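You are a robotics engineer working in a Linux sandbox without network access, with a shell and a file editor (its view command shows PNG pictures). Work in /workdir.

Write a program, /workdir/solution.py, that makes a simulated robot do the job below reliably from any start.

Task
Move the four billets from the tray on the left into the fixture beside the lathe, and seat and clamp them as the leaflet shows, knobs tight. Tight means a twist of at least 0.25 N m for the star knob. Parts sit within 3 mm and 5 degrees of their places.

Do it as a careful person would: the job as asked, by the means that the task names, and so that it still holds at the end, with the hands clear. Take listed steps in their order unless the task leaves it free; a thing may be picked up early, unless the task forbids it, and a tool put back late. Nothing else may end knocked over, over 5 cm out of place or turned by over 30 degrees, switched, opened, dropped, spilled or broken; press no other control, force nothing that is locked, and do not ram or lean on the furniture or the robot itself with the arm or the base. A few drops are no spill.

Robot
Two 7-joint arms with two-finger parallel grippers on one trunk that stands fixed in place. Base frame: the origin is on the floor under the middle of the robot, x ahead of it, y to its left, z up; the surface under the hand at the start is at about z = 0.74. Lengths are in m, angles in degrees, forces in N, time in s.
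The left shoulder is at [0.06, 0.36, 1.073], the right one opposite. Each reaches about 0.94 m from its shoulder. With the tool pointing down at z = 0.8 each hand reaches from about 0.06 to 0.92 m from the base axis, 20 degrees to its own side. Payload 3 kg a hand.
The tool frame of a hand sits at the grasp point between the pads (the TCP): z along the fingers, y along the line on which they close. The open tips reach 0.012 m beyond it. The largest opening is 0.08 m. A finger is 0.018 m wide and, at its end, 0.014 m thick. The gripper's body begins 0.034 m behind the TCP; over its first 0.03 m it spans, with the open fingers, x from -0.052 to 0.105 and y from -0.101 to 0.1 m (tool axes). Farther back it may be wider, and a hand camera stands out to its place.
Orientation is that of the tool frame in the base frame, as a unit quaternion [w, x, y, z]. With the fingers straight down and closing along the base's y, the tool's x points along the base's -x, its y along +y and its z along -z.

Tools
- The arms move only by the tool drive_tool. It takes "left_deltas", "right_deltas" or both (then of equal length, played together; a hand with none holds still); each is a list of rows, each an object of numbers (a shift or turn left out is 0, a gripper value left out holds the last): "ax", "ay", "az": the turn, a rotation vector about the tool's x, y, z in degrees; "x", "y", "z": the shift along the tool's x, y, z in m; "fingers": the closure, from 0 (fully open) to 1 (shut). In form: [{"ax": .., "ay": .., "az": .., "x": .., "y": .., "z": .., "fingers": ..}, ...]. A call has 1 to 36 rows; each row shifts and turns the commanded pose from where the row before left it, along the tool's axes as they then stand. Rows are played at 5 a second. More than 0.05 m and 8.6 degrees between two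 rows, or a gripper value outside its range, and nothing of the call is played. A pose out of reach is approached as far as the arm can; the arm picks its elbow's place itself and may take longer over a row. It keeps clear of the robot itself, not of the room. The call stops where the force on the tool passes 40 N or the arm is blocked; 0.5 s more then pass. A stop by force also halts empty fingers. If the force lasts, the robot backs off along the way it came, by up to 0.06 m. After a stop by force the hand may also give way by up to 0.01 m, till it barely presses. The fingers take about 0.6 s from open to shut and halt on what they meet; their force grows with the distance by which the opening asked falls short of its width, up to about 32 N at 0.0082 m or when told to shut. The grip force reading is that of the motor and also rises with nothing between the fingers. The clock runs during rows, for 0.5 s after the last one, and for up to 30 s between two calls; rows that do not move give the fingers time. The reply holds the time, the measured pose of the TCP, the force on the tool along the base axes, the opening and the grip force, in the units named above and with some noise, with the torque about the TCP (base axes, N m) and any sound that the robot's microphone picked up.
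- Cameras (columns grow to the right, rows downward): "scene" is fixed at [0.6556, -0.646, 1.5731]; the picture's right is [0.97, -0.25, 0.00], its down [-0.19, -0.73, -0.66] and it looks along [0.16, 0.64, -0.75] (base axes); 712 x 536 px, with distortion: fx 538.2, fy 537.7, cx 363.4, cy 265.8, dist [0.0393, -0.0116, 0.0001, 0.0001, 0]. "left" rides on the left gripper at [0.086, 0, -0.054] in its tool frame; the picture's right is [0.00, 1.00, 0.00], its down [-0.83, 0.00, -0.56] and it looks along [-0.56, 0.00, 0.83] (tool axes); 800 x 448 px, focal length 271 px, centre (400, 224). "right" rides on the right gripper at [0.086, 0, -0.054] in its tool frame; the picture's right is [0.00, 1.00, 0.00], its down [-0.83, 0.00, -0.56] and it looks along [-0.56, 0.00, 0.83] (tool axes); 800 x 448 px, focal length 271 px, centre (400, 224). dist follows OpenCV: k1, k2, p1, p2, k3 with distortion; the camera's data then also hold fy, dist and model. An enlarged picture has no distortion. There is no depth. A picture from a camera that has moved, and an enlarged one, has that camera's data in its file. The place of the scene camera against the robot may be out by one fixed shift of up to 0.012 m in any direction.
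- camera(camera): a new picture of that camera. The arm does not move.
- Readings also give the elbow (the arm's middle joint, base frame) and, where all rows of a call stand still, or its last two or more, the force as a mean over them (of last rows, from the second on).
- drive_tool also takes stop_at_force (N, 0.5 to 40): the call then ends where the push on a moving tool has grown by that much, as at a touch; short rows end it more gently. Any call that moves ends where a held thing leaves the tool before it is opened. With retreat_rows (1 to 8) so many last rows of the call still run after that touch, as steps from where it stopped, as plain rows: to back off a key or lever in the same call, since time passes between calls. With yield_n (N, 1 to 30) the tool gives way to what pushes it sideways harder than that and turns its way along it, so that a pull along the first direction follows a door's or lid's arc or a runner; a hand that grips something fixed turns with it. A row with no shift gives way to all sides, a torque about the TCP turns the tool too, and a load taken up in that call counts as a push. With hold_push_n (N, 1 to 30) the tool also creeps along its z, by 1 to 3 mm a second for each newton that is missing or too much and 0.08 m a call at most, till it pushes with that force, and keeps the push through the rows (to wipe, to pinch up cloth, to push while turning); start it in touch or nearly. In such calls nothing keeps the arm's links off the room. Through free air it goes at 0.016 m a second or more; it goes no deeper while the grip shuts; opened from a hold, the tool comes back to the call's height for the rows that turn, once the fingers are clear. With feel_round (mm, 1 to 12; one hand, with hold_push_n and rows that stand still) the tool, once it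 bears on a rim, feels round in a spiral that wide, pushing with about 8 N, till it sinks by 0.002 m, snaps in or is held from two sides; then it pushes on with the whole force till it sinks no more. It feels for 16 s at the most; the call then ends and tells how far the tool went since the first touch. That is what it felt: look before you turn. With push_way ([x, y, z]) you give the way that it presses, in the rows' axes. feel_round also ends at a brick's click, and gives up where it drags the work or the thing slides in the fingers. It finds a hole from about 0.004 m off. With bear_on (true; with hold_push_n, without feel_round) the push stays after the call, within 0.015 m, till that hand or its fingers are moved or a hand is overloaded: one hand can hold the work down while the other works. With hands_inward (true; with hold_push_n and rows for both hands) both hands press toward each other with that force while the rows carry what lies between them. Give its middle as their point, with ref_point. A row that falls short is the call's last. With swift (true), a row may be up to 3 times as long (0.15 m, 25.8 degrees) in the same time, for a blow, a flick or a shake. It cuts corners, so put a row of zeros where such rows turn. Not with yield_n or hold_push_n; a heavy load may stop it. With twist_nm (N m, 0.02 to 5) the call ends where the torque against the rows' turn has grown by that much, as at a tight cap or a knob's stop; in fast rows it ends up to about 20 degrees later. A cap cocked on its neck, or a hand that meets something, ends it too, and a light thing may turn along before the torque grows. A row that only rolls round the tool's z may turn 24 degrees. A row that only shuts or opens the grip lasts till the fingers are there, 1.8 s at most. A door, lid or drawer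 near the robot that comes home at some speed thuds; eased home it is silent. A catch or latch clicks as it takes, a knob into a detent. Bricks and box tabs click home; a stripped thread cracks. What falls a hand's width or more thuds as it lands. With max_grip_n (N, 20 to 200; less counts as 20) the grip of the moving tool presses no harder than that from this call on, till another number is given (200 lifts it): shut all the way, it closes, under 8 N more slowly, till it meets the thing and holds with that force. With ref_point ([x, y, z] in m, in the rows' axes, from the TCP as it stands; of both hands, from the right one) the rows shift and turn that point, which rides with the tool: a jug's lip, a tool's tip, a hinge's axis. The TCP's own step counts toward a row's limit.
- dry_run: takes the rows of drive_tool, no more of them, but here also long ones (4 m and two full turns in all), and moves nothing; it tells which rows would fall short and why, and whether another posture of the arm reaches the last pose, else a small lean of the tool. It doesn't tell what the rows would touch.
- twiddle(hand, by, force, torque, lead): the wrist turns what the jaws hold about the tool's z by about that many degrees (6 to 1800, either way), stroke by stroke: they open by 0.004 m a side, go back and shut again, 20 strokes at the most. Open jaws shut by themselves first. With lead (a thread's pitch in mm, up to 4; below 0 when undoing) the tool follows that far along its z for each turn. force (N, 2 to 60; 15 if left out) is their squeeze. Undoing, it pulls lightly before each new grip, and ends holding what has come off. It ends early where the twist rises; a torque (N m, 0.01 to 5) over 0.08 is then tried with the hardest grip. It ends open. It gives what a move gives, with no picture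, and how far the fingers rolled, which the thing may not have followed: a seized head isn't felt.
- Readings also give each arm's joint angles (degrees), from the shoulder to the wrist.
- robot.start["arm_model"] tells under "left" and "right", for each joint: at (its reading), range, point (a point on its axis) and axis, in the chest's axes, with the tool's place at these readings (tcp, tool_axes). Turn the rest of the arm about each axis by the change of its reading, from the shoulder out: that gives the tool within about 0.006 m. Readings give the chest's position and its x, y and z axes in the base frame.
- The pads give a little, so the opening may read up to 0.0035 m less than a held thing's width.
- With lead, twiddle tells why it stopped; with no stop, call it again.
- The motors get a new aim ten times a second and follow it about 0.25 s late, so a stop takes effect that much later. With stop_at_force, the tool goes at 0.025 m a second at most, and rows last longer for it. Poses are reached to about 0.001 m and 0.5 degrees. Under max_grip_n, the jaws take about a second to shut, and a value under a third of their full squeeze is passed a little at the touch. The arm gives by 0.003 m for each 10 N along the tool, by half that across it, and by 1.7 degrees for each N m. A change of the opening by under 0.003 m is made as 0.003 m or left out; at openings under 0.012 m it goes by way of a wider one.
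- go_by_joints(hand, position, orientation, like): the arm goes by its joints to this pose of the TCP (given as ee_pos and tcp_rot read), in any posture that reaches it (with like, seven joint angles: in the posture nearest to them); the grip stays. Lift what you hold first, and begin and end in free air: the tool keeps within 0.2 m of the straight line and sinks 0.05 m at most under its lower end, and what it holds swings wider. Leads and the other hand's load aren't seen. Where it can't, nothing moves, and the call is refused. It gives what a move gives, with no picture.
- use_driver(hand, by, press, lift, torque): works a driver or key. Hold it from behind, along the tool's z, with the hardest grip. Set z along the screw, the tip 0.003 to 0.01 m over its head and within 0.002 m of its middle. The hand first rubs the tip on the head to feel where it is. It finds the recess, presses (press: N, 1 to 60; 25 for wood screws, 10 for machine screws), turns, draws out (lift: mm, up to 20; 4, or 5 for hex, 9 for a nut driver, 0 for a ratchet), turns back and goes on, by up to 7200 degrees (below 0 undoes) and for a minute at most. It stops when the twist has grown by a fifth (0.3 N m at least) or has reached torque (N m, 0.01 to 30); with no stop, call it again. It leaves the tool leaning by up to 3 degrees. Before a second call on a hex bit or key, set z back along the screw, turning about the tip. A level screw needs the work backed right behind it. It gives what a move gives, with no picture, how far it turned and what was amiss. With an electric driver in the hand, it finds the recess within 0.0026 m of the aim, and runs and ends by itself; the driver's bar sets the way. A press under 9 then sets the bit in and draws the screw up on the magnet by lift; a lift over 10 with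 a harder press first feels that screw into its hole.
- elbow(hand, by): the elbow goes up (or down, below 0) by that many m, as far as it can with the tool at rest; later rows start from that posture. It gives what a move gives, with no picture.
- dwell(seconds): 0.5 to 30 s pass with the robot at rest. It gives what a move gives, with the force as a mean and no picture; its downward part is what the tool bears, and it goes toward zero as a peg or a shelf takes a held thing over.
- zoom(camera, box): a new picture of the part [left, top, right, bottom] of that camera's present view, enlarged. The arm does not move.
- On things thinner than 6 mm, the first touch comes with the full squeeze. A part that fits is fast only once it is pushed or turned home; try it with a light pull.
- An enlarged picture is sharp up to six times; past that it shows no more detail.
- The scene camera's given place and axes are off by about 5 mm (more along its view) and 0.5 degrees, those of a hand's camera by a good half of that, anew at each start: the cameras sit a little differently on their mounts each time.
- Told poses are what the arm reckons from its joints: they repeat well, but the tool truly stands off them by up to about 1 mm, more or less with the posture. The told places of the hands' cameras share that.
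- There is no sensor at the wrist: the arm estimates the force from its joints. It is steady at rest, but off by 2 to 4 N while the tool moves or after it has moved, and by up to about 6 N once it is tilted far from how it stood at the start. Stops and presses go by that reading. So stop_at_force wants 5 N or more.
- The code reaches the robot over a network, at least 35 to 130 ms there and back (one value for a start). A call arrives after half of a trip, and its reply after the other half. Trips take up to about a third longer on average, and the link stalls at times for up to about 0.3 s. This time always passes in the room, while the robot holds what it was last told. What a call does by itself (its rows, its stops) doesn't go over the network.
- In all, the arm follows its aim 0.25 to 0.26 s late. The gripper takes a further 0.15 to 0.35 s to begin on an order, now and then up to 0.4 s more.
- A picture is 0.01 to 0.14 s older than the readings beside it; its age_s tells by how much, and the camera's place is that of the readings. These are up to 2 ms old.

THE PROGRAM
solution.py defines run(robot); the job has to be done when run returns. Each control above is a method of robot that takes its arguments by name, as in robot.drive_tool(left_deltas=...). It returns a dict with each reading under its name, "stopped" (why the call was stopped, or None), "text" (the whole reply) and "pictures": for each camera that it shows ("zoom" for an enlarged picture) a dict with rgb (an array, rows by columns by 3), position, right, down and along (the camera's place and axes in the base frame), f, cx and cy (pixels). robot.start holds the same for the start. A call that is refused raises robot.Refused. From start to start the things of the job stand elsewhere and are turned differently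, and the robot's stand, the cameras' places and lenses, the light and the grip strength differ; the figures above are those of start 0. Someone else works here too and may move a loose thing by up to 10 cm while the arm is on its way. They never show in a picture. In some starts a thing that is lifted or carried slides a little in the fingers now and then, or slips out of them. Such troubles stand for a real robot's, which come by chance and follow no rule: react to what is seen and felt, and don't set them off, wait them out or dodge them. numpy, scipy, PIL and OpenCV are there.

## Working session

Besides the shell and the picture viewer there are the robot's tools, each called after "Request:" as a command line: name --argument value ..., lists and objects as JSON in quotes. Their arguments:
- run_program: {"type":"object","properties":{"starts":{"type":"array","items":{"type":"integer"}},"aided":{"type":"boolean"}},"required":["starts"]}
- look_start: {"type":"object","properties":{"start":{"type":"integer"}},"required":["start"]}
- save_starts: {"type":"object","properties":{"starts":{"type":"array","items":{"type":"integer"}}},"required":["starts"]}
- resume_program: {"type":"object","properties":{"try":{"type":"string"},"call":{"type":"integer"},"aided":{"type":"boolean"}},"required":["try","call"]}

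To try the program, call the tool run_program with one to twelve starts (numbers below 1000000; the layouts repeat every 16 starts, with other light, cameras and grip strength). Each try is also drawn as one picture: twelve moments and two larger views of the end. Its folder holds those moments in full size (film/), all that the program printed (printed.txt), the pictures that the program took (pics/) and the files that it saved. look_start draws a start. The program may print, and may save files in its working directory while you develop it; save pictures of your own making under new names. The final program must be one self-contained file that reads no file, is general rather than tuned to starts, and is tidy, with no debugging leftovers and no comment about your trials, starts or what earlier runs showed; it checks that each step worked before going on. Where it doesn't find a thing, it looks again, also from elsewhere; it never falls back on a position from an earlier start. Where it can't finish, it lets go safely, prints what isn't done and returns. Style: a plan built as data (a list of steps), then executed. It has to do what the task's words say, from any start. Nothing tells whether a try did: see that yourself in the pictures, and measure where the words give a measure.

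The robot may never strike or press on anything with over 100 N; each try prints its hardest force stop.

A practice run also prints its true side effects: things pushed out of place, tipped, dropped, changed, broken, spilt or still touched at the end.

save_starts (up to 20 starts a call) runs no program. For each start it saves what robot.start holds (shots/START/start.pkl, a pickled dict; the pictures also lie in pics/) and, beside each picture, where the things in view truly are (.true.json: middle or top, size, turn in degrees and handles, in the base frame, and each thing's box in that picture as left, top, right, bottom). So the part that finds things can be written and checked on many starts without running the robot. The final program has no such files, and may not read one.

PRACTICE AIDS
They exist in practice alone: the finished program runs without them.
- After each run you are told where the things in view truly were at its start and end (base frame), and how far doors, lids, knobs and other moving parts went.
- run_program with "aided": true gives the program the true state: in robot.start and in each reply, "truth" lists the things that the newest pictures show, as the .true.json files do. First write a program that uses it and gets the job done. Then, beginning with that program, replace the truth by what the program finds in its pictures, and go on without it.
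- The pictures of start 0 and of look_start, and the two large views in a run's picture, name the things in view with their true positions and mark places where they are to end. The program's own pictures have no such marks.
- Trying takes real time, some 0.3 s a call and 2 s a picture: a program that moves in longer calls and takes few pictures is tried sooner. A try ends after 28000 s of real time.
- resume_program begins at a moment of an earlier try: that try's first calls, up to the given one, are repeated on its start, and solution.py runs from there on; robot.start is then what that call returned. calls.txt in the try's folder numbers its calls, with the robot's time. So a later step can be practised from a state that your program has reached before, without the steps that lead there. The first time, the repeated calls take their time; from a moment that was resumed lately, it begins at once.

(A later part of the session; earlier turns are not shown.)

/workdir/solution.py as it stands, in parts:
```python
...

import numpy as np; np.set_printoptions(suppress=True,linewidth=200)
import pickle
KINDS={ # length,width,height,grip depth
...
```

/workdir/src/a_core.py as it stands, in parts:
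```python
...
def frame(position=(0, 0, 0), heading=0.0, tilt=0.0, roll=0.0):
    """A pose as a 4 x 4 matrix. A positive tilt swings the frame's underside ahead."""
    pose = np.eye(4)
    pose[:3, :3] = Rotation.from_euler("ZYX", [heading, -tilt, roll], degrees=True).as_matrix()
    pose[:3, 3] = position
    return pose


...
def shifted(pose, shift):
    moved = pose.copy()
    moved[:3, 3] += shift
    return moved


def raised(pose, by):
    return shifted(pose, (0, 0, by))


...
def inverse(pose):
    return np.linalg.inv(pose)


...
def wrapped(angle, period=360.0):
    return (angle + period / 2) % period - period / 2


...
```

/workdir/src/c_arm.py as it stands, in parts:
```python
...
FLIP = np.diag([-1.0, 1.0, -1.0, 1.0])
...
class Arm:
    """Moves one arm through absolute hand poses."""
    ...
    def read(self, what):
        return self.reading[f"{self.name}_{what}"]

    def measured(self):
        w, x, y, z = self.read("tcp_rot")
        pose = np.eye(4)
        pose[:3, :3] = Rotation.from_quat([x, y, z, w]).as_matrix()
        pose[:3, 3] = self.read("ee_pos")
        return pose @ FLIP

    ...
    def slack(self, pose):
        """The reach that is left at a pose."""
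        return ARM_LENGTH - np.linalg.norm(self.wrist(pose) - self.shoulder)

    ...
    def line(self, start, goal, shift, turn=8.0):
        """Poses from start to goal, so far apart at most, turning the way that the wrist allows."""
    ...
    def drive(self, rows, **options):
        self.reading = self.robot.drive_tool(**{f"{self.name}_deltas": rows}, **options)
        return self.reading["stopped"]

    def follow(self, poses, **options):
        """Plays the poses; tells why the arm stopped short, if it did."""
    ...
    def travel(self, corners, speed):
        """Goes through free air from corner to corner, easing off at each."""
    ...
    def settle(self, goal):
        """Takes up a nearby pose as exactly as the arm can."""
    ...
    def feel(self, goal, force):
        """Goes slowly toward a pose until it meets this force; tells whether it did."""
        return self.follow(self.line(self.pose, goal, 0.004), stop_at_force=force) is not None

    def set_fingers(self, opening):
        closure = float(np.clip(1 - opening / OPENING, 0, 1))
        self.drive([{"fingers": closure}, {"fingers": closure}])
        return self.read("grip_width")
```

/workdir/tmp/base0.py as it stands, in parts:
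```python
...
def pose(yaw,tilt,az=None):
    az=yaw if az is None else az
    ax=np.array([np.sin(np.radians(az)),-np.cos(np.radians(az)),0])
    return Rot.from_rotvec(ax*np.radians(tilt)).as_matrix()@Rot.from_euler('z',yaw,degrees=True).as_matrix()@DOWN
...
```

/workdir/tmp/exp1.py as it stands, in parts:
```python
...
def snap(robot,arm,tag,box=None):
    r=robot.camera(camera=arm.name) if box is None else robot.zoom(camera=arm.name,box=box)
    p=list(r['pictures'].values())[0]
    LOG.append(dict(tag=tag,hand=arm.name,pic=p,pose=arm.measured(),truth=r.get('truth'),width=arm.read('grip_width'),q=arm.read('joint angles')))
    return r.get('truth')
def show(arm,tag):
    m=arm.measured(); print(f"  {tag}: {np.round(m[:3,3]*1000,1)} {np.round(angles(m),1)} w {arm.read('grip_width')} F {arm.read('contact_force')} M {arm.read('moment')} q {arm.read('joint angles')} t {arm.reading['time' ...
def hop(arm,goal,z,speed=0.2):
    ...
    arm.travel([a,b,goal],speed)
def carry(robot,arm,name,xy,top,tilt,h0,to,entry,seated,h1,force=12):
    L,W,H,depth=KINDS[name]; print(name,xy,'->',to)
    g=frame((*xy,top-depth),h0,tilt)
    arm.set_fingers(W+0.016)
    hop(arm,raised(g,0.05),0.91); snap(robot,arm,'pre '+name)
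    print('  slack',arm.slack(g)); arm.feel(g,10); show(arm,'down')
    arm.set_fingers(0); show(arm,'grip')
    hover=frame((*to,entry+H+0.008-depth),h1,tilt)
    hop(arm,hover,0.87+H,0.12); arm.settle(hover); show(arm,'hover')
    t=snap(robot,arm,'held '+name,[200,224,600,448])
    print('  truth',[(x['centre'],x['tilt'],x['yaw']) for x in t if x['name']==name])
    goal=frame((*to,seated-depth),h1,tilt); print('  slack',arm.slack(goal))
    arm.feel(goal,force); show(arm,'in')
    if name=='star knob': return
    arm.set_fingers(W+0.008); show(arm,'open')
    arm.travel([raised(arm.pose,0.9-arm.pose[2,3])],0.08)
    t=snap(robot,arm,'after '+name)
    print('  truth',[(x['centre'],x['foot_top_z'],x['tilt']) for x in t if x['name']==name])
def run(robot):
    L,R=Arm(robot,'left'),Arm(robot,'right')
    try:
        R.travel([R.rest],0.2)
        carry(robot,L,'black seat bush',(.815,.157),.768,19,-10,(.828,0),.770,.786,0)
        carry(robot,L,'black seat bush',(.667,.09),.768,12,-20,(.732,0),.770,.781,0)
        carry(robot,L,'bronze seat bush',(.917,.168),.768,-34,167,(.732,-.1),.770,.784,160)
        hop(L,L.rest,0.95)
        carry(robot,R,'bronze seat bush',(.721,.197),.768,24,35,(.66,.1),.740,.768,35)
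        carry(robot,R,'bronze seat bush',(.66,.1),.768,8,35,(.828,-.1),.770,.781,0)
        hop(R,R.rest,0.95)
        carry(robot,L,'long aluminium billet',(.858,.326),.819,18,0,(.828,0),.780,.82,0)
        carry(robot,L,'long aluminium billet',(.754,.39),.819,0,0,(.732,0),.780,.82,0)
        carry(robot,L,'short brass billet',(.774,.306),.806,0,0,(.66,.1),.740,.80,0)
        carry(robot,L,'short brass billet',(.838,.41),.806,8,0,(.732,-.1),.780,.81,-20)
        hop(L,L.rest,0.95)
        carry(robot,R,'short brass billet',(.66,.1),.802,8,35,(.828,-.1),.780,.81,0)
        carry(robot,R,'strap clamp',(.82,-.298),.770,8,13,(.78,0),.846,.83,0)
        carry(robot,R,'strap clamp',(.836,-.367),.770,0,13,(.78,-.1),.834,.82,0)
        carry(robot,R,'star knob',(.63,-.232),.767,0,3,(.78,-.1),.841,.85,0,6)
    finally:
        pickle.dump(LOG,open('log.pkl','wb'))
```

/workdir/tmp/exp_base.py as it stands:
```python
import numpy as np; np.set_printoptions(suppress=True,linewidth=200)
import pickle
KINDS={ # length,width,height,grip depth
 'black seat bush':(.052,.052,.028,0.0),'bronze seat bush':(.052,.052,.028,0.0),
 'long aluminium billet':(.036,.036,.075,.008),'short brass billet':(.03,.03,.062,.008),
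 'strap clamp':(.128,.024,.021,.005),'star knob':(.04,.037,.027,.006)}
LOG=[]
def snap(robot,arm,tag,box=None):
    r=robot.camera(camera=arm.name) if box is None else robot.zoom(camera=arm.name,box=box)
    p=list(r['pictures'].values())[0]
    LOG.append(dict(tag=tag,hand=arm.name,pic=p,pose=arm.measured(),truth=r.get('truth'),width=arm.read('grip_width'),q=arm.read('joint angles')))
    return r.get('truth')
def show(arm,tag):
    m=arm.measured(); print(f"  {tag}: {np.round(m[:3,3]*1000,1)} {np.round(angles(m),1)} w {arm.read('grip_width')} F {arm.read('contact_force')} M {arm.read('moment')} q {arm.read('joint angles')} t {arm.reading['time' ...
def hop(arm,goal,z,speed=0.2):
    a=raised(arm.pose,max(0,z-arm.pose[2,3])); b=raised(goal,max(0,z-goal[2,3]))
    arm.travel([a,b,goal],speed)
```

Request:
run_program --starts '[0]' --aided true

```text
start 0: the program ran to its end; ended at 159 s after 125 calls; force stops 0; side effects: none; picture: runs/009_start0/film.png
truly, at the start (base frame, m): black seat bush middle [0.667, 0.09, 0.754], turned -76.0 degrees; long aluminium billet middle [0.754, 0.39, 0.781], turned -77.0 degrees; black seat bush middle [0.815, 0.157, 0.754], turned -118.0 degrees; long aluminium billet middle [0.858, 0.326, 0.781], turned -77.0 degrees; strap clamp middle [0.82, -0.298, 0.759], turned -77.0 degrees; bronze seat bush middle [0.721, 0.197, 0.754], turned -86.0 degrees; short brass billet middle [0.774, 0.306, 0.775], turned -77.0 degrees; bronze seat bush middle [0.917, 0.168, 0.754], turned -96.0 degrees; short brass billet middle [0.838, 0.41, 0.775], turned -77.0 degrees; strap clamp middle [0.836, -0.367, 0.759], turned -77.0 degrees; star knob middle [0.63, -0.232, 0.753], turned -57.0 degrees; star knob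 middle [0.765, -0.219, 0.753], turned -89.0 degrees; blue billet tray middle [0.806, 0.358, 0.75], turned -77.0 degrees; strap rest middle [0.828, -0.333, 0.748], turned -77.0 degrees
truly, at the end (base frame, m): black seat bush middle [0.667, 0.09, 0.754], turned -76.0 degrees; long aluminium billet middle [0.754, 0.39, 0.781], turned -77.0 degrees; black seat bush middle [0.828, 0.0, 0.766], turned -101.0 degrees; long aluminium billet middle [0.858, 0.326, 0.781], turned -77.0 degrees; strap clamp middle [0.82, -0.298, 0.759], turned -77.0 degrees; bronze seat bush middle [0.721, 0.197, 0.754], turned -86.0 degrees; short brass billet middle [0.774, 0.306, 0.775], turned -77.0 degrees; bronze seat bush middle [0.917, 0.168, 0.754], turned -96.0 degrees; short brass billet middle [0.838, 0.41, 0.775], turned -77.0 degrees; strap clamp middle [0.836, -0.367, 0.759], turned -77.0 degrees; star knob middle [0.63, -0.232, 0.753], turned -57.0 degrees; star knob middle [0.765, -0.219, 0.753], turned -89.0 degrees; billet fixture leaflet middle [1.126, 0.07, 0.873], turned -83.0 degrees; strap rest middle [0.828, -0.333, 0.748], turned -77.0 degrees; blue billet tray middle [0.806, 0.358, 0.75], turned -77.0 degrees
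[([0.828, 0.0, 0.788], 0)]
stop25 (0, 0) [ -0.4  -0.3 -12.3] [-0.1 19.3  0. ] [0.6, -1.2, 2.3] 1.5 
stop25 (0, 0.001) [  0.2   0.1 -12.4] [-0.2 18.8  0. ] [-2.6, -5.1, 2.1] 1.3 
stop25 (0, -0.0018) [  0.1  -0.5 -12.5] [ 0.1 19.   0.1] [-3.4, 5.0, 2.8] 1.4 
stop25 (0.0015, 0) [  0.3  -0.5 -12.3] [-0.2 19.  -0.1] [-3.8, 3.0, 1.0] 1.4 
stop25 (-0.0015, 0) [ -0.8  -0.1 -11.4] [ 0.3 19.1 -0.2] [2.9, -2.5, 2.1] 1.3 
stop25 (0, 0.003) [ -0.1   0.9 -10.4] [-0.3 19.1 -0.1] [0.4, -14.2, 3.0] 1.3 
[([0.828, 0.0, 0.766], 0)]
yield1 (0, 0) [  0.2  -0.1 -13.8] [-0.6 18.4  0.6] [-0.6, -0.7, 0.9] 2.1 
yield1 (0, 0.001) [ -0.9   1.4 -13.2] [ 0.4 18.5  0.2] [-1.0, -0.3, 2.1] 2.0 
yield1 (0, -0.0018) [ -0.1  -2.9 -12.8] [ 0.4 19.1  0.5] [-0.3, -0.4, 0.8] 2.0 
yield1 (0.0015, 0) [  1.   -0.8 -13.4] [ 0.  18.8 -0.2] [-0.9, -0.9, 0.3] 2.0 
yield1 (-0.0015, 0) [ -1.3   0.  -13.1] [ 0.6 19.5 -0.1] [-0.1, -1.0, 1.7] 2.0 
yield1 (0, 0.003) [  0.2   3.1 -12. ] [ 0.1 18.3 -0.4] [-1.7, -0.9, 3.5] 2.0 
[([0.828, 0.0, 0.766], 0)]
yield3 (0, 0) [ -0.1   0.1 -13.7] [ 0.  19.3 -0.1] [-1.0, -0.7, 1.5] 2.0 
yield3 (0, 0.001) [  0.    1.  -13.6] [-0.  18.8  0.1] [-1.5, -1.1, 1.0] 2.0 
yield3 (0, -0.0018) [  0.2  -1.6 -13. ] [-0.  18.8  0.1] [-0.6, -0.9, 1.2] 2.0 
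yield3 (0.0015, 0) [  1.2   0.1 -12.9] [ 0.  18.8  0. ] [-0.4, -0.4, 0.4] 2.0 
yield3 (-0.0015, 0) [ -1.7   0.2 -12.6] [ 0.1 19.2 -0.1] [0.1, -0.8, 2.4] 2.0 
yield3 (0, 0.003) [  0.2   2.5 -12.7] [ 0.  19.3 -0.1] [-1.4, -1.0, 2.6] 2.0 
[([0.828, 0.0, 0.766], 0)]
push (0, 0) [  0.3   0.3 -13. ] [-0.  18.8  0.1] [-0.3, -2.0, -0.2] 1.4 
push (0, 0.001) [  0.1   1.1 -13.2] [ 0.  19.3 -0.1] [-0.4, 0.7, 0.4] 1.3 
push (0, -0.0018) [ -0.1  -1.8 -13.1] [ 0.  19.3 -0.1] [-1.4, -0.7, 1.4] 1.3 
push (0.0015, 0) [  0.9   0.  -12.6] [ 0.  18.8  0. ] [-0.5, -1.2, 1.3] 1.4 
push (-0.0015, 0) [ -1.6   0.5 -13.1] [ 0.  19.2 -0.1] [-1.1, -0.7, 1.3] 1.3 
push (0, 0.003) [  0.5   3.1 -12.3] [ 0.  19.3 -0.1] [-1.4, -0.3, 3.1] 1.3 
[([0.828, 0.0, 0.766], 0)]
```

```bash
cd /workdir; cat > tmp/exp2.py <<'EOF'
def run(robot):
    L,R=Arm(robot,'left'),Arm(robot,'right')
    R.travel([R.rest],0.2)
    arm=L
    g=frame((.667,.09,.769),-10,0)
    arm.set_fingers(0.068); hop(arm,raised(g,0.05),0.91); arm.feel(g,10); arm.set_fingers(0)
    hover=frame((.7318,-0.0002,.803),-35,0)
    hop(arm,hover,0.90,0.12); arm.settle(hover)
    robot.camera(camera='left')
    def where():
        t=arm.reading.get('truth',[])
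        return [(x['centre'],x['tilt']) for x in t if x['name']=='black seat bush' and x['centre'][1]<0.05 and x['centre'][0]<.8]
    for mode in ('stop25','yield2','push'):
        for off in ((0,0),(0,.001),(0,-.0015),(.002,0),(-.002,0),(0,.003)):
            h=shifted(hover,(*off,0)); arm.settle(h); t0=arm.reading['time']; w0=where()
            goal=raised(h,-0.016)
            if mode=='stop25': arm.feel(goal,25)
            elif mode=='yield2': arm.follow(arm.line(arm.pose,goal,0.002),stop_at_force=25,yield_n=2)
            else:
                if arm.feel(goal,6):
                    way=list((FLIP@inverse(arm.pose))[:3,:3]@[0,0,-1])
                    arm.drive([{}]*3,hold_push_n=8,feel_round=4,push_way=way)
                    print('   ',arm.reading['text'].split('chest axes')[1].split('\n')[1:])
            m=arm.measured(); print(mode,off,w0,np.round((m[:3,3]-hover[:3,3])*1000,1),arm.read('contact_force'),round(arm.reading['time']-t0,1),(arm.reading['stopped'] or '')[:20],where())
            if mode!='stop25': arm.pose=m
            if m[2,3]>0.793:
                arm.follow(arm.line(arm.pose,raised(arm.pose,0.803-arm.pose[2,3]),0.004)); continue
            arm.set_fingers(0.06); arm.settle(raised(hover,0.7815-0.803)); arm.set_fingers(0)
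            arm.follow(arm.line(arm.pose,hover,0.004))
EOF
cat src/a_core.py src/c_arm.py tmp/exp_base.py tmp/exp2.py > solution.py
```

```text
(no output)
```

Request:
run_program --starts '[0]' --aided true

```text
start 0: the program crashed; ended at 14 s after 6 calls; force stops 0; side effects: none; picture: runs/010_start0/film.png
truly, at the start (base frame, m): black seat bush middle [0.667, 0.09, 0.754], turned -76.0 degrees; long aluminium billet middle [0.754, 0.39, 0.781], turned -77.0 degrees; black seat bush middle [0.815, 0.157, 0.754], turned -118.0 degrees; long aluminium billet middle [0.858, 0.326, 0.781], turned -77.0 degrees; strap clamp middle [0.82, -0.298, 0.759], turned -77.0 degrees; bronze seat bush middle [0.721, 0.197, 0.754], turned -86.0 degrees; short brass billet middle [0.774, 0.306, 0.775], turned -77.0 degrees; bronze seat bush middle [0.917, 0.168, 0.754], turned -96.0 degrees; short brass billet middle [0.838, 0.41, 0.775], turned -77.0 degrees; strap clamp middle [0.836, -0.367, 0.759], turned -77.0 degrees; star knob middle [0.63, -0.232, 0.753], turned -57.0 degrees; star knob middle [0.765, -0.219, 0.753], turned -89.0 degrees; blue billet tray middle [0.806, 0.358, 0.75], turned -77.0 degrees; strap rest middle [0.828, -0.333, 0.748], turned -77.0 degrees
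truly, at the end (base frame, m): black seat bush middle [0.669, 0.096, 0.754], turned -75.0 degrees; long aluminium billet middle [0.754, 0.39, 0.781], turned -77.0 degrees; black seat bush middle [0.815, 0.157, 0.754], turned -118.0 degrees; long aluminium billet middle [0.858, 0.326, 0.781], turned -77.0 degrees; strap clamp middle [0.82, -0.298, 0.759], turned -77.0 degrees; bronze seat bush middle [0.721, 0.197, 0.754], turned -86.0 degrees; short brass billet middle [0.774, 0.306, 0.775], turned -77.0 degrees; bronze seat bush middle [0.917, 0.168, 0.754], turned -96.0 degrees; short brass billet middle [0.838, 0.41, 0.775], turned -77.0 degrees; strap clamp middle [0.836, -0.367, 0.759], turned -77.0 degrees; star knob middle [0.63, -0.232, 0.753], turned -57.0 degrees; star knob middle [0.765, -0.219, 0.753], turned -89.0 degrees; blue billet tray middle [0.806, 0.358, 0.75], turned -77.0 degrees
Traceback (most recent call last):
  File "solution.py", line 250, in run
    hop(arm,hover,0.90,0.12); arm.settle(hover)
    ~~~^^^^^^^^^^^^^^^^^^^^^
  File "solution.py", line 242, in hop
    arm.travel([a,b,goal],speed)
    ~~~~~~~~~~^^^^^^^^^^^^^^^^^^
  File "solution.py", line 205, in travel
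    raise Trouble(f"the {self.name} arm did not get there: {stopped}")
<run_path>.Trouble: the left arm did not get there: stopped in row 4 (left hand): the held thing left the tool; the commanded pose is now the measured one
```

```bash
cd /workdir; cat runs/010_start0/calls.txt; python3 -c "
import pickle,numpy as np,cv2
L=pickle.load(open('runs/008_start0/log.pkl','rb'))
print([(l['tag'],l['pic']['f']) for l in L])
V=pickle.load(open('runs/005_start0/views.pkl','rb'))
out=pickle.load(open('runs/004_start0/hand.pkl','rb'))
g=lambda im:(255*(im/255.)**0.5).astype(np.uint8)
a=g(L[1]['pic']['rgb']); b=g(L[4]['pic']['rgb'])
c=cv2.resize(g(cv2.imread('runs/002_start0/pics/008_zoom.png')[:,:,::-1])[20:244,0:400],(800,448),interpolation=cv2.INTER_CUBIC)
d=cv2.resize(g(out[2][0]['rgb'])[330:442,310:510],(800,448),interpolation=cv2.INTER_CUBIC)
cv2.imwrite('tmp/a.png',np.vstack([np.hstack([a,b]),np.hstack([c,d])])[:,:,::-1])
"
```

```text
1 2.4 s drive_tool
2 3.8 s drive_tool
3 7.1 s drive_tool
4 10.3 s drive_tool
5 12.2 s drive_tool
6 13.6 s drive_tool
[('pre black seat bush', 270.8), ('held black seat bush', 541.5), ('after black seat bush', 270.8), ('pre black seat bush', 270.8), ('held black seat bush', 541.5), ('after black seat bush', 270.8)]
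```

View /workdir/tmp/a.png

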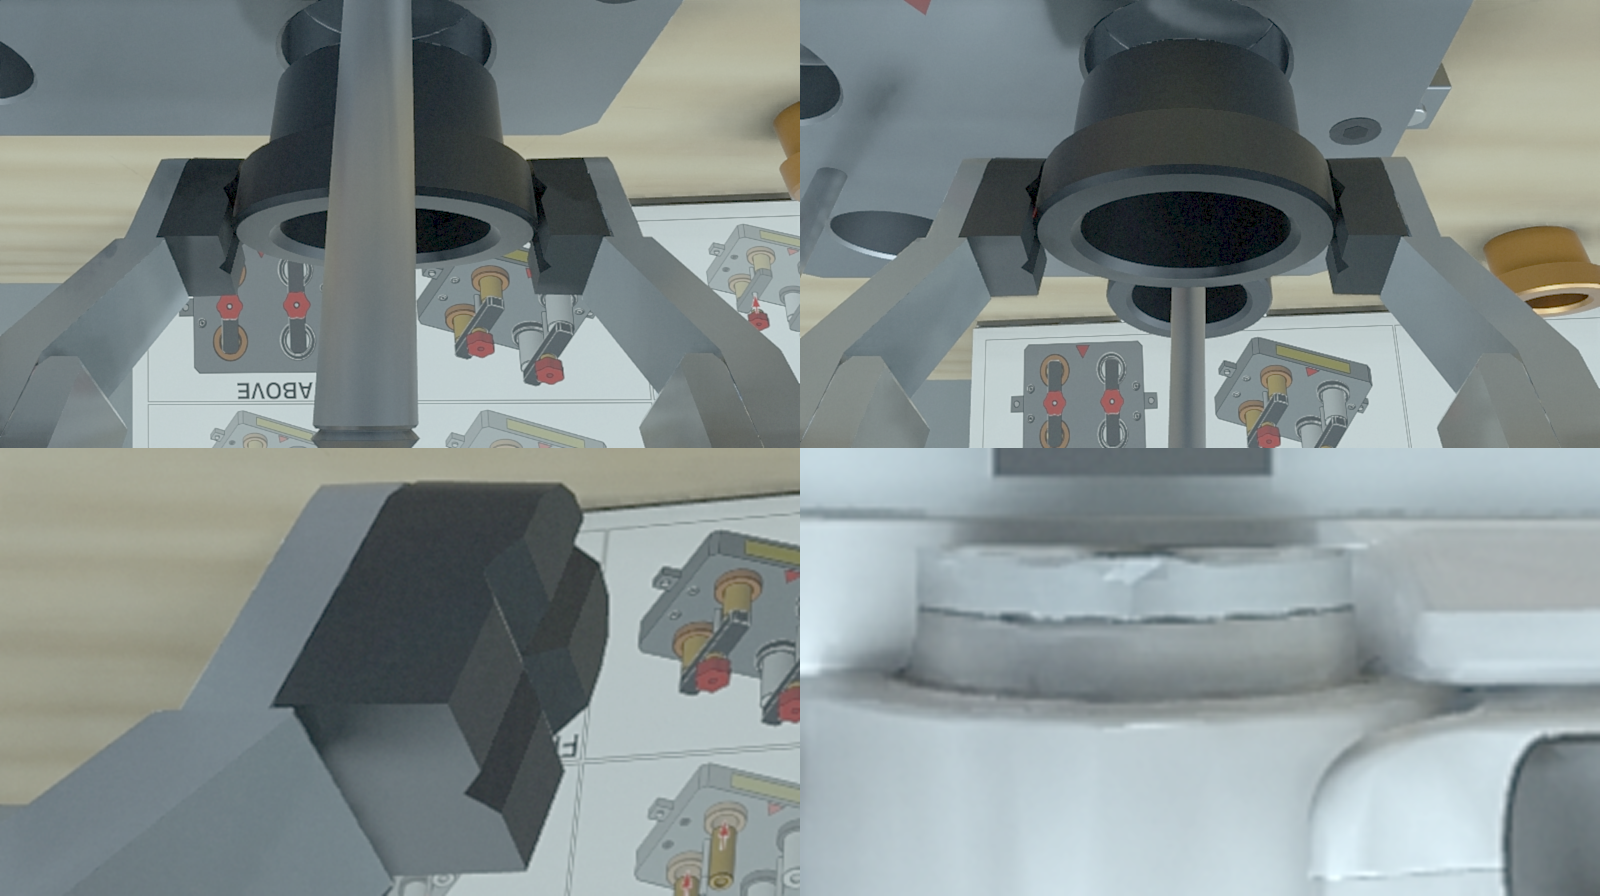

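```bash
cd /workdir; cat > tmp/exp3.py <<'EOF'
def run(robot):
    L,R=Arm(robot,'left'),Arm(robot,'right')
    R.travel([R.rest],0.2)
    arm=L
    xy=np.array([.667,.09])
    def where():
        t=arm.reading.get('truth',[])
        x=min((x for x in t if x['name']=='black seat bush'),key=lambda x:np.linalg.norm(np.array(x['centre'][:2])-xy))
        return np.array(x['centre']),x['tilt']
    for k,(z,tilt) in enumerate(((.769,0),(.769,0),(.771,0),(.773,0),(.766,0),(.763,0),(.768,19),(.771,19),(.764,19),(.769,0),(.766,0),(.763,0))):
        g=frame((*xy,z),-10,tilt)
        arm.set_fingers(0.068); hop(arm,raised(g,0.04),0.91 if k==0 else 0.8); arm.feel(g,10); w=arm.set_fingers(0)
        out=[]
        for dz in (0.005,0.03,0.08,0.13,0.08,0.003):
            s=arm.follow(arm.line(arm.pose,raised(g,dz),0.024))
            c,t=where(); out.append(f"{np.round((c-arm.measured()[:3,3])*1000).astype(int)}{t}")
            if s: out.append(s[:70]); break
        print(z,tilt,w,arm.read('grasp_force'),*out)
        arm.set_fingers(0.068); xy=where()[0][:2]
EOF
cat src/a_core.py src/c_arm.py tmp/exp_base.py tmp/exp3.py > solution.py
```

```text
(no output)
```

Request:
run_program --starts '[0]' --aided true

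```text
start 0: the program crashed; ended at 171 s after 121 calls; force stops 0; side effects: none; picture: runs/011_start0/film.png
truly, at the start (base frame, m): black seat bush middle [0.667, 0.09, 0.754], turned -76.0 degrees; long aluminium billet middle [0.754, 0.39, 0.781], turned -77.0 degrees; black seat bush middle [0.815, 0.157, 0.754], turned -118.0 degrees; long aluminium billet middle [0.858, 0.326, 0.781], turned -77.0 degrees; strap clamp middle [0.82, -0.298, 0.759], turned -77.0 degrees; bronze seat bush middle [0.721, 0.197, 0.754], turned -86.0 degrees; short brass billet middle [0.774, 0.306, 0.775], turned -77.0 degrees; bronze seat bush middle [0.917, 0.168, 0.754], turned -96.0 degrees; short brass billet middle [0.838, 0.41, 0.775], turned -77.0 degrees; strap clamp middle [0.836, -0.367, 0.759], turned -77.0 degrees; star knob middle [0.63, -0.232, 0.753], turned -57.0 degrees; star knob middle [0.765, -0.219, 0.753], turned -89.0 degrees; blue billet tray middle [0.806, 0.358, 0.75], turned -77.0 degrees; strap rest middle [0.828, -0.333, 0.748], turned -77.0 degrees
truly, at the end (base frame, m): black seat bush middle [0.663, 0.044, 0.754], turned -75.0 degrees; long aluminium billet middle [0.754, 0.39, 0.781], turned -77.0 degrees; black seat bush middle [0.815, 0.157, 0.754], turned -118.0 degrees; long aluminium billet middle [0.858, 0.326, 0.781], turned -77.0 degrees; strap clamp middle [0.82, -0.298, 0.759], turned -77.0 degrees; bronze seat bush middle [0.721, 0.197, 0.754], turned -86.0 degrees; short brass billet middle [0.774, 0.306, 0.775], turned -77.0 degrees; bronze seat bush middle [0.917, 0.168, 0.754], turned -96.0 degrees; short brass billet middle [0.838, 0.41, 0.775], turned -77.0 degrees; strap clamp middle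 [0.836, -0.367, 0.759], turned -77.0 degrees; star knob middle [0.63, -0.232, 0.753], turned -57.0 degrees; star knob middle [0.765, -0.219, 0.753], turned -89.0 degrees; blue billet tray middle [0.806, 0.358, 0.75], turned -77.0 degrees; strap rest middle [0.828, -0.333, 0.748], turned -77.0 degrees
0.769 0 0.0514 31.8 [  1  -1 -15]1 [  0   0 -15]1 [  0  -1 -16]1 [  0   0 -15]1 [  0  -1 -15]1 [  0   0 -16]1
0.769 0 0.0514 31.8 [  0   0 -16]0 [  0   0 -16]0 [  0  -1 -17]0 [  0   0 -16]0 [  1   0 -16]0 [  0   0 -16]0
0.771 0 0.0514 0.1 [  0   0 -18]0 [  0   0 -19]0 [ -3 -46 -99]0 stopped in row 3 (left hand): the held thing left the tool; the comman
0.773 0 0.0514 32.2 [  1   1 -19]0 [  0   0 -20]0 [  1   1 -19]0 [  0   0 -19]0 [  0   0 -19]0 [  0   0 -19]0
0.766 0 0.0518 32.1 [  0   0 -13]0 [  0  -1 -14]0 [  1  -1 -13]0 [  0   0 -13]0 [  0   0 -13]0 [  0   0 -13]0
0.763 0 0.0518 30.9 [  1   0 -11]0 [  0   0 -11]0 [  0   0 -12]0 [  0   0 -11]0 [  0   0 -11]0 [  2   0 -11]12
0.768 19 0.0514 31.7 [  1   0 -16]0 [  1  -1 -16]0 [  1   0 -17]0 [  0   0 -17]0 [  1   0 -17]0 [  0  -1 -16]0
0.771 19 0.0514 32.3 [  1  -1 -21]0 [  1   0 -20]0 [  1   0 -20]0 [  2  -1 -20]0 [  2  -1 -21]0 [  2  -1 -20]0
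0.764 19 0.0518 31.8 [  2   0 -13]0 [  2  -1 -14]0 [  2  -1 -13]0 [  2   0 -13]0 [  2  -1 -13]0 [  1  -1 -13]0
0.769 0 0.0514 32.3 [  2   0 -19]0 [  2  -1 -18]0 [  2  -1 -18]0 [  3  -1 -18]0 [  3  -1 -19]0 [  2   0 -18]0
0.766 0 0.0514 31.9 [  1  -1 -17]0 [  1  -1 -17]0 [  1   0 -16]0 [  2   0 -16]0 [  2   0 -17]0 [  2  -1 -17]0
Traceback (most recent call last):
  File "solution.py", line 254, in run
    arm.set_fingers(0.068); hop(arm,raised(g,0.04),0.91 if k==0 else 0.8); arm.feel(g,10); w=arm.set_fingers(0)
                            ~~~^^^^^^^^^^^^^^^^^^^^^^^^^^^^^^^^^^^^^^^^^^
  File "solution.py", line 242, in hop
    arm.travel([a,b,goal],speed)
    ~~~~~~~~~~^^^^^^^^^^^^^^^^^^
  File "solution.py", line 205, in travel
    raise Trouble(f"the {self.name} arm did not get there: {stopped}")
<run_path>.Trouble: the left arm did not get there: fell short
```

```bash
cd /workdir
cat > tmp/exp4.py <<'EOF'
def run(robot):
    L,R=Arm(robot,'left'),Arm(robot,'right')
    def find(arm,name,xy):
        t=[x for x in arm.reading.get('truth',[]) if x['name']==name]
        return min(t,key=lambda x:np.linalg.norm(np.array(x['centre'][:2])-xy)) if t else None
    out=open('log.txt','w')
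    for rnd in range(3):
      for arm,name in ((L,'long aluminium billet'),(R,'star knob'),(L,'short brass billet'),(R,'strap clamp'),(L,'black seat bush')):
        try:
            Lg,W,H,depth=KINDS[name]
            if rnd==0: arm.reading=dict(arm.reading,truth=robot.camera(camera=arm.name)['truth']) 
            else: arm.drive([{}])
            x=find(arm,name,arm.shoulder[:2])
            if x is None:
                arm.travel([frame((0.6,0.25*arm.side,1.05))],0.25); arm.reading=dict(arm.reading,truth=robot.camera(camera=arm.name)['truth']); x=find(arm,name,arm.shoulder[:2])
            if x['tilt']>3: continue
            arm.drive([{'fingers':1-(W+.016)/.08}])
            for k in range(2):
                c=np.array(x['centre']); h=x['yaw']+90 if 'strap' in name else wrapped(x['yaw'],60) if 'knob' in name else 0
                g=frame((*c[:2],x['foot_top_z'][1]-depth),h,0)
                if arm.slack(g)<0.005: g=frame(g[:3,3],h,12)
                hop(arm,raised(g,0.03),0.9,0.24)
                x2=find(arm,name,c[:2])
                if np.linalg.norm(np.array(x2['centre'])-c)<0.002: break
                print('MOVED',name,x['centre'],x2['centre'],x['yaw'],x2['yaw'],arm.reading['time'],file=out); x=x2
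            arm.feel(g,10); arm.set_fingers(0)
            o=[]; first=None
            for d in ((0,0,.004),(0,0,.02),(0,0,.04),(0,0,.09),(-.05,0,.09),(0,0,.09),(0,0,.002)):
                s=arm.follow(arm.line(arm.pose,shifted(g,d),0.02))
                x=find(arm,name,arm.pose[:2,3]); rel=np.round((np.array(x['centre'])-arm.measured()[:3,3])*1000).astype(int)
                first=rel if first is None else first
                if abs(rel-first).max()>1 or x['tilt']>1: o.append(f"{d}:{rel-first}t{x['tilt']}")
                if s:
                    arm.reading=robot.dwell(seconds=1.5); x=find(arm,name,arm.pose[:2,3])
                    o.append(f"DROP {s[:18]} dz {arm.pose[2,3]-g[2,3]:.3f} t{arm.reading['time']} -> {np.round((np.array(x['centre'])-c)*1000)} tilt {x['tilt']}"); break
            print(rnd,name,*o,file=out)
            arm.set_fingers(W+0.012); arm.travel([raised(arm.pose,0.93-arm.pose[2,3])],0.2)
        except Exception as e: print(rnd,name,'EXC',repr(e)[:80],file=out); arm.set_fingers(.07); arm.travel([raised(arm.pose,0.93-arm.pose[2,3])],0.2)
EOF
cat src/a_core.py src/c_arm.py tmp/exp_base.py tmp/exp4.py > solution.py
```

```text
(no output)
```

Request:
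run_program --starts '[0,1,2,3,4,5]' --aided true

```text
start 0: the program ran to its end; ended at 287 s after 210 calls; force stops 0; side effects: none; picture: runs/012_start0/film.png
truly, at the start (base frame, m): black seat bush middle [0.667, 0.09, 0.754], turned -76.0 degrees; long aluminium billet middle [0.754, 0.39, 0.781], turned -77.0 degrees; black seat bush middle [0.815, 0.157, 0.754], turned -118.0 degrees; long aluminium billet middle [0.858, 0.326, 0.781], turned -77.0 degrees; strap clamp middle [0.82, -0.298, 0.759], turned -77.0 degrees; bronze seat bush middle [0.721, 0.197, 0.754], turned -86.0 degrees; short brass billet middle [0.774, 0.306, 0.775], turned -77.0 degrees; bronze seat bush middle [0.917, 0.168, 0.754], turned -96.0 degrees; short brass billet middle [0.838, 0.41, 0.775], turned -77.0 degrees; strap clamp middle [0.836, -0.367, 0.759], turned -77.0 degrees; star knob middle [0.63, -0.232, 0.753], turned -57.0 degrees; star knob middle [0.765, -0.219, 0.753], turned -89.0 degrees; blue billet tray middle [0.806, 0.358, 0.75], turned -77.0 degrees; strap rest middle [0.828, -0.333, 0.748], turned -77.0 degrees
truly, at the end (base frame, m): black seat bush middle [0.667, 0.092, 0.754], turned -77.0 degrees; long aluminium billet middle [0.754, 0.392, 0.781], turned -77.0 degrees; black seat bush middle [0.815, 0.157, 0.754], turned -118.0 degrees; long aluminium billet middle [0.858, 0.326, 0.781], turned -77.0 degrees; strap clamp middle [0.821, -0.298, 0.759], turned -77.0 degrees; bronze seat bush middle [0.721, 0.197, 0.754], turned -86.0 degrees; short brass billet middle [0.775, 0.308, 0.775], turned -78.0 degrees; bronze seat bush middle [0.917, 0.168, 0.754], turned -96.0 degrees; short brass billet middle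 [0.838, 0.41, 0.775], turned -77.0 degrees; strap clamp middle [0.836, -0.367, 0.759], turned -77.0 degrees; star knob middle [0.63, -0.234, 0.753], turned -57.0 degrees; star knob middle [0.765, -0.219, 0.753], turned -89.0 degrees; strap rest middle [0.828, -0.333, 0.748], turned -77.0 degrees; blue billet tray middle [0.806, 0.358, 0.75], turned -77.0 degrees

start 1: the program ran to its end; ended at 296 s after 210 calls; force stops 0; side effects: none; picture: runs/012_start1/film.png
truly, at the start (base frame, m): black seat bush middle [0.636, 0.155, 0.754], turned -96.0 degrees; long aluminium billet middle [0.709, 0.404, 0.781], turned -119.0 degrees; black seat bush middle [0.839, 0.167, 0.754], turned -92.0 degrees; long aluminium billet middle [0.743, 0.287, 0.781], turned -119.0 degrees; strap clamp middle [0.811, -0.262, 0.759], turned -69.0 degrees; bronze seat bush middle [0.71, 0.139, 0.754], turned -89.0 degrees; short brass billet middle [0.667, 0.329, 0.775], turned -119.0 degrees; bronze seat bush middle [0.891, 0.096, 0.754], turned -96.0 degrees; short brass billet middle [0.784, 0.363, 0.775], turned -119.0 degrees; strap clamp middle [0.836, -0.327, 0.759], turned -69.0 degrees; star knob middle [0.676, -0.253, 0.753], turned -80.0 degrees; star knob middle [0.696, -0.41, 0.753], turned -54.0 degrees; strap rest middle [0.823, -0.295, 0.748], turned -69.0 degrees
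truly, at the end (base frame, m): black seat bush middle [0.635, 0.159, 0.754], turned -97.0 degrees; long aluminium billet middle [0.708, 0.406, 0.781], turned -120.0 degrees; black seat bush middle [0.839, 0.167, 0.754], turned -92.0 degrees; long aluminium billet middle [0.743, 0.288, 0.781], turned -119.0 degrees; strap clamp middle [0.811, -0.262, 0.759], turned -69.0 degrees; bronze seat bush middle [0.71, 0.139, 0.754], turned -89.0 degrees; short brass billet middle [0.666, 0.332, 0.775], turned -120.0 degrees; bronze seat bush middle [0.891, 0.096, 0.754], turned -96.0 degrees; short brass billet middle [0.784, 0.363, 0.775], turned -119.0 degrees; strap clamp middle [0.836, -0.327, 0.759], turned -69.0 degrees; star knob middle [0.676, -0.253, 0.753], turned -80.0 degrees; star knob middle [0.696, -0.41, 0.753], turned -54.0 degrees; strap rest middle [0.823, -0.295, 0.748], turned -69.0 degrees; blue billet tray middle [0.726, 0.346, 0.75], turned -119.0 degrees; billet fixture leaflet middle [1.075, -0.065, 0.873], turned -78.0 degrees

start 2: the program ran to its end; ended at 246 s after 181 calls; force stops 0; side effects: none; picture: runs/012_start2/film.png
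truly, at the start (base frame, m): black seat bush middle [0.631, 0.186, 0.754], turned -88.0 degrees; long aluminium billet middle [0.709, 0.418, 0.781], turned -122.0 degrees; black seat bush middle [0.827, 0.157, 0.754], turned -82.0 degrees; long aluminium billet middle [0.737, 0.299, 0.781], turned -122.0 degrees; strap clamp middle [0.788, -0.269, 0.759], turned -100.0 degrees; bronze seat bush middle [0.709, 0.181, 0.754], turned -102.0 degrees; short brass billet middle [0.663, 0.344, 0.775], turned -122.0 degrees; bronze seat bush middle [0.918, 0.181, 0.754], turned -109.0 degrees; short brass billet middle [0.782, 0.372, 0.775], turned -122.0 degrees; strap clamp middle [0.777, -0.338, 0.759], turned -100.0 degrees; star knob middle [0.666, -0.263, 0.753], turned -81.0 degrees; star knob middle [0.619, -0.363, 0.753], turned -76.0 degrees; strap rest middle [0.783, -0.304, 0.748], turned -100.0 degrees; blue billet tray middle [0.723, 0.358, 0.75], turned -122.0 degrees
truly, at the end (base frame, m): black seat bush middle [0.631, 0.189, 0.754], turned -87.0 degrees; long aluminium billet middle [0.709, 0.419, 0.781], turned -123.0 degrees; black seat bush middle [0.827, 0.157, 0.754], turned -82.0 degrees; long aluminium billet middle [0.737, 0.299, 0.781], turned -122.0 degrees; strap clamp middle [0.788, -0.269, 0.759], turned -100.0 degrees; bronze seat bush middle [0.709, 0.181, 0.754], turned -102.0 degrees; short brass billet middle [0.663, 0.345, 0.775], turned -122.0 degrees; bronze seat bush middle [0.918, 0.181, 0.754], turned -109.0 degrees; short brass billet middle [0.782, 0.372, 0.775], turned -122.0 degrees; strap clamp middle [0.776, -0.339, 0.759], turned -100.0 degrees; star knob middle [0.666, -0.263, 0.753], turned -81.0 degrees; star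 knob middle [0.628, -0.334, 0.76], turned -17.0 degrees; strap rest middle [0.783, -0.304, 0.748], turned -100.0 degrees; blue billet tray middle [0.723, 0.358, 0.75], turned -122.0 degrees; billet fixture leaflet middle [1.043, -0.09, 0.873], turned -89.0 degrees

start 3: the program ran to its end; ended at 284 s after 210 calls; force stops 0; side effects: none; picture: runs/012_start3/film.png
truly, at the start (base frame, m): black seat bush middle [0.63, 0.158, 0.754], turned -83.0 degrees; long aluminium billet middle [0.717, 0.347, 0.781], turned -53.0 degrees; black seat bush middle [0.804, 0.125, 0.754], turned -105.0 degrees; long aluminium billet middle [0.837, 0.33, 0.781], turned -53.0 degrees; strap clamp middle [0.784, -0.31, 0.759], turned -82.0 degrees; bronze seat bush middle [0.605, 0.03, 0.754], turned -116.0 degrees; short brass billet middle [0.769, 0.278, 0.775], turned -53.0 degrees; bronze seat bush middle [0.891, 0.117, 0.754], turned -116.0 degrees; short brass billet middle [0.786, 0.399, 0.775], turned -53.0 degrees; strap clamp middle [0.793, -0.379, 0.759], turned -82.0 degrees; star knob middle [0.616, -0.195, 0.753], turned -95.0 degrees; star knob middle [0.705, -0.248, 0.753], turned -67.0 degrees; blue billet tray middle [0.777, 0.339, 0.75], turned -53.0 degrees; strap rest middle [0.789, -0.345, 0.748], turned -82.0 degrees
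truly, at the end (base frame, m): long aluminium billet middle [0.718, 0.351, 0.781], turned -55.0 degrees; black seat bush middle [0.804, 0.125, 0.754], turned -105.0 degrees; long aluminium billet middle [0.837, 0.33, 0.781], turned -53.0 degrees; strap clamp middle [0.784, -0.31, 0.759], turned -83.0 degrees; bronze seat bush middle [0.605, 0.03, 0.754], turned -116.0 degrees; short brass billet middle [0.768, 0.284, 0.775], turned -55.0 degrees; bronze seat bush middle [0.891, 0.117, 0.754], turned -116.0 degrees; short brass billet middle [0.786, 0.399, 0.775], turned -53.0 degrees; strap clamp middle [0.793, -0.379, 0.759], turned -82.0 degrees; star knob middle [0.615, -0.195, 0.753], turned -95.0 degrees; star knob middle [0.705, -0.248, 0.753], turned -67.0 degrees; strap rest middle [0.789, -0.345, 0.748], turned -82.0 degrees; blue billet tray middle [0.777, 0.339, 0.75], turned -53.0 degrees; billet fixture leaflet middle [1.067, -0.062, 0.873], turned -96.0 degrees

start 4: the program ran to its end; ended at 292 s after 211 calls; force stops 0; side effects: none; picture: runs/012_start4/film.png
truly, at the start (base frame, m): black seat bush middle [0.604, 0.143, 0.754], turned -71.0 degrees; long aluminium billet middle [0.711, 0.399, 0.781], turned -126.0 degrees; black seat bush middle [0.74, 0.15, 0.754], turned -65.0 degrees; long aluminium billet middle [0.729, 0.279, 0.781], turned -126.0 degrees; strap clamp middle [0.854, -0.326, 0.759], turned -127.0 degrees; bronze seat bush middle [0.619, 0.043, 0.754], turned -96.0 degrees; short brass billet middle [0.66, 0.33, 0.775], turned -126.0 degrees; bronze seat bush middle [0.915, 0.172, 0.754], turned -126.0 degrees; short brass billet middle [0.78, 0.348, 0.775], turned -126.0 degrees; strap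 clamp middle [0.813, -0.382, 0.759], turned -127.0 degrees; star knob middle [0.658, -0.213, 0.753], turned -53.0 degrees; star knob middle [0.621, -0.347, 0.753], turned -97.0 degrees; strap rest middle [0.834, -0.354, 0.748], turned -127.0 degrees; blue billet tray middle [0.72, 0.339, 0.75], turned -126.0 degrees
truly, at the end (base frame, m): black seat bush middle [0.603, 0.145, 0.754], turned -71.0 degrees; long aluminium billet middle [0.71, 0.4, 0.781], turned -125.0 degrees; black seat bush middle [0.74, 0.15, 0.754], turned -65.0 degrees; long aluminium billet middle [0.729, 0.279, 0.781], turned -126.0 degrees; strap clamp middle [0.854, -0.326, 0.759], turned -127.0 degrees; bronze seat bush middle [0.619, 0.043, 0.754], turned -96.0 degrees; short brass billet middle [0.66, 0.331, 0.775], turned -125.0 degrees; bronze seat bush middle [0.915, 0.172, 0.754], turned -126.0 degrees; short brass billet middle [0.78, 0.348, 0.775], turned -126.0 degrees; strap clamp middle [0.812, -0.382, 0.759], turned -127.0 degrees; star knob middle [0.617, -0.263, 0.753], turned -98.0 degrees; strap rest middle [0.834, -0.354, 0.748], turned -127.0 degrees; blue billet tray middle [0.72, 0.339, 0.75], turned -126.0 degrees

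start 5: the program ran to its end; ended at 291 s after 210 calls; force stops 0; side effects: none; picture: runs/012_start5/film.png
truly, at the start (base frame, m): black seat bush middle [0.596, 0.122, 0.754], turned -85.0 degrees; long aluminium billet middle [0.737, 0.374, 0.781], turned -114.0 degrees; black seat bush middle [0.804, 0.144, 0.754], turned -83.0 degrees; long aluminium billet middle [0.781, 0.26, 0.781], turned -114.0 degrees; strap clamp middle [0.804, -0.24, 0.759], turned -63.0 degrees; bronze seat bush middle [0.709, 0.123, 0.754], turned -108.0 degrees; short brass billet middle [0.702, 0.295, 0.775], turned -114.0 degrees; bronze seat bush middle [0.896, 0.148, 0.754], turned -96.0 degrees; short brass billet middle [0.816, 0.339, 0.775], turned -114.0 degrees; strap clamp middle [0.835, -0.302, 0.759], turned -63.0 degrees; star knob middle [0.648, -0.223, 0.753], turned -112.0 degrees; star knob middle [0.787, -0.412, 0.753], turned -117.0 degrees; blue billet tray middle [0.759, 0.317, 0.75], turned -114.0 degrees
truly, at the end (base frame, m): black seat bush middle [0.595, 0.12, 0.754], turned -85.0 degrees; long aluminium billet middle [0.737, 0.374, 0.781], turned -114.0 degrees; black seat bush middle [0.804, 0.144, 0.754], turned -83.0 degrees; long aluminium billet middle [0.781, 0.26, 0.781], turned -114.0 degrees; strap clamp middle [0.806, -0.242, 0.759], turned -64.0 degrees; bronze seat bush middle [0.709, 0.123, 0.754], turned -108.0 degrees; short brass billet middle [0.701, 0.294, 0.775], turned -114.0 degrees; bronze seat bush middle [0.896, 0.148, 0.754], turned -96.0 degrees; short brass billet middle [0.816, 0.339, 0.775], turned -114.0 degrees; strap clamp middle [0.835, -0.302, 0.759], turned -63.0 degrees; star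 knob middle [0.648, -0.223, 0.753], turned -112.0 degrees; star knob middle [0.787, -0.412, 0.753], turned -117.0 degrees; strap rest middle [0.819, -0.271, 0.748], turned -63.0 degrees; blue billet tray middle [0.759, 0.317, 0.75], turned -114.0 degrees; billet fixture leaflet middle [1.088, -0.021, 0.873], turned -82.0 degrees
```

```bash
cd /workdir; for d in runs/01[2-7]*; do echo $d $(wc -l < $d/log.txt); grep ":\|MOVED\|EXC\|DROP" $d/log.txt | cut -c1-260; done
```

```text
runs/012_start0 15
0 short brass billet (0, 0, 0.09):[ 0 -2  0]t0
runs/012_start1 15
runs/012_start2 13
0 star knob (0, 0, 0.04):[  9  29 -33]t90 DROP stopped in row 2 ( dz 0.040 t32.4 -> [ 9. 29.  7.] tilt 90
0 short brass billet (-0.05, 0, 0.09):[ 0 -2  0]t0
runs/012_start3 15
2 strap clamp (-0.05, 0, 0.09):[-1  0 -2]t0
runs/012_start4 16
0 long aluminium billet (-0.05, 0, 0.09):[ 1 -2  0]t0
0 strap clamp (0, 0, 0.04):[-2 -1  0]t0
MOVED star knob [0.62, -0.347, 0.753] [0.617, -0.264, 0.753] -97.0 -98.0 118.1
runs/012_start5 15
```

```bash
cd /workdir
python3 - <<'EOF'
s=open('/workdir/tmp/exp1.py').read()
s='import numpy as np; np.set_printoptions(suppress=True,linewidth=200)\n'+s
s=s.replace("force=12","force=25")
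s=s.replace("        carry(robot,L,'bronze seat bush',(.917","        L.travel([frame((.72,.2,.95),165,-30)],0.2)\n        carry(robot,L,'bronze seat bush',(.917")
s=s.replace(".780,.82,0)",".780,.8265,0)").replace(".780,.81,",".780,.8135,").replace(".740,.80,0)",".740,.802,0)")
s=s.replace("(.78,0),.846,.83,0)","(.78,0),.846,.84,0)").replace(".834,.82,0)",".834,.827,0)")
s=s.replace("""    print('  truth',[(x['centre'],x['tilt'],x['yaw']) for x in t if x['name']==name])""","""    print('  truth',[(x['centre'],x['tilt'],x['yaw']) for x in t if x['name']==name and abs(x['centre'][0]-to[0])+abs(x['centre'][1]-to[1])<.03])""")
s=s.replace("""x['tilt']) for x in t if x['name']==name])""","""x['tilt']) for x in t if x['name']==name and abs(x['centre'][0]-to[0])+abs(x['centre'][1]-to[1])<.03])""")
s=s.replace("        R.travel([R.rest],0.2)\n","""        for arm in (R,L):
            arm.travel([frame((.72,.25*arm.side,1.02),0,-10)],0.2); snap(robot,arm,'survey')
        R.travel([R.rest],0.2)
""")
s=s.replace("def show(arm,tag):","def show(arm,tag):\n    if tag not in('in',): return")
s=s.replace(" M {arm.read('moment')} q {arm.read('joint angles')}","").replace("[:60]","[:18]")
open('/workdir/tmp/exp5.py','w').write(s)
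EOF
cat src/a_core.py src/c_arm.py tmp/exp5.py > solution.py
```

```text
(no output)
```

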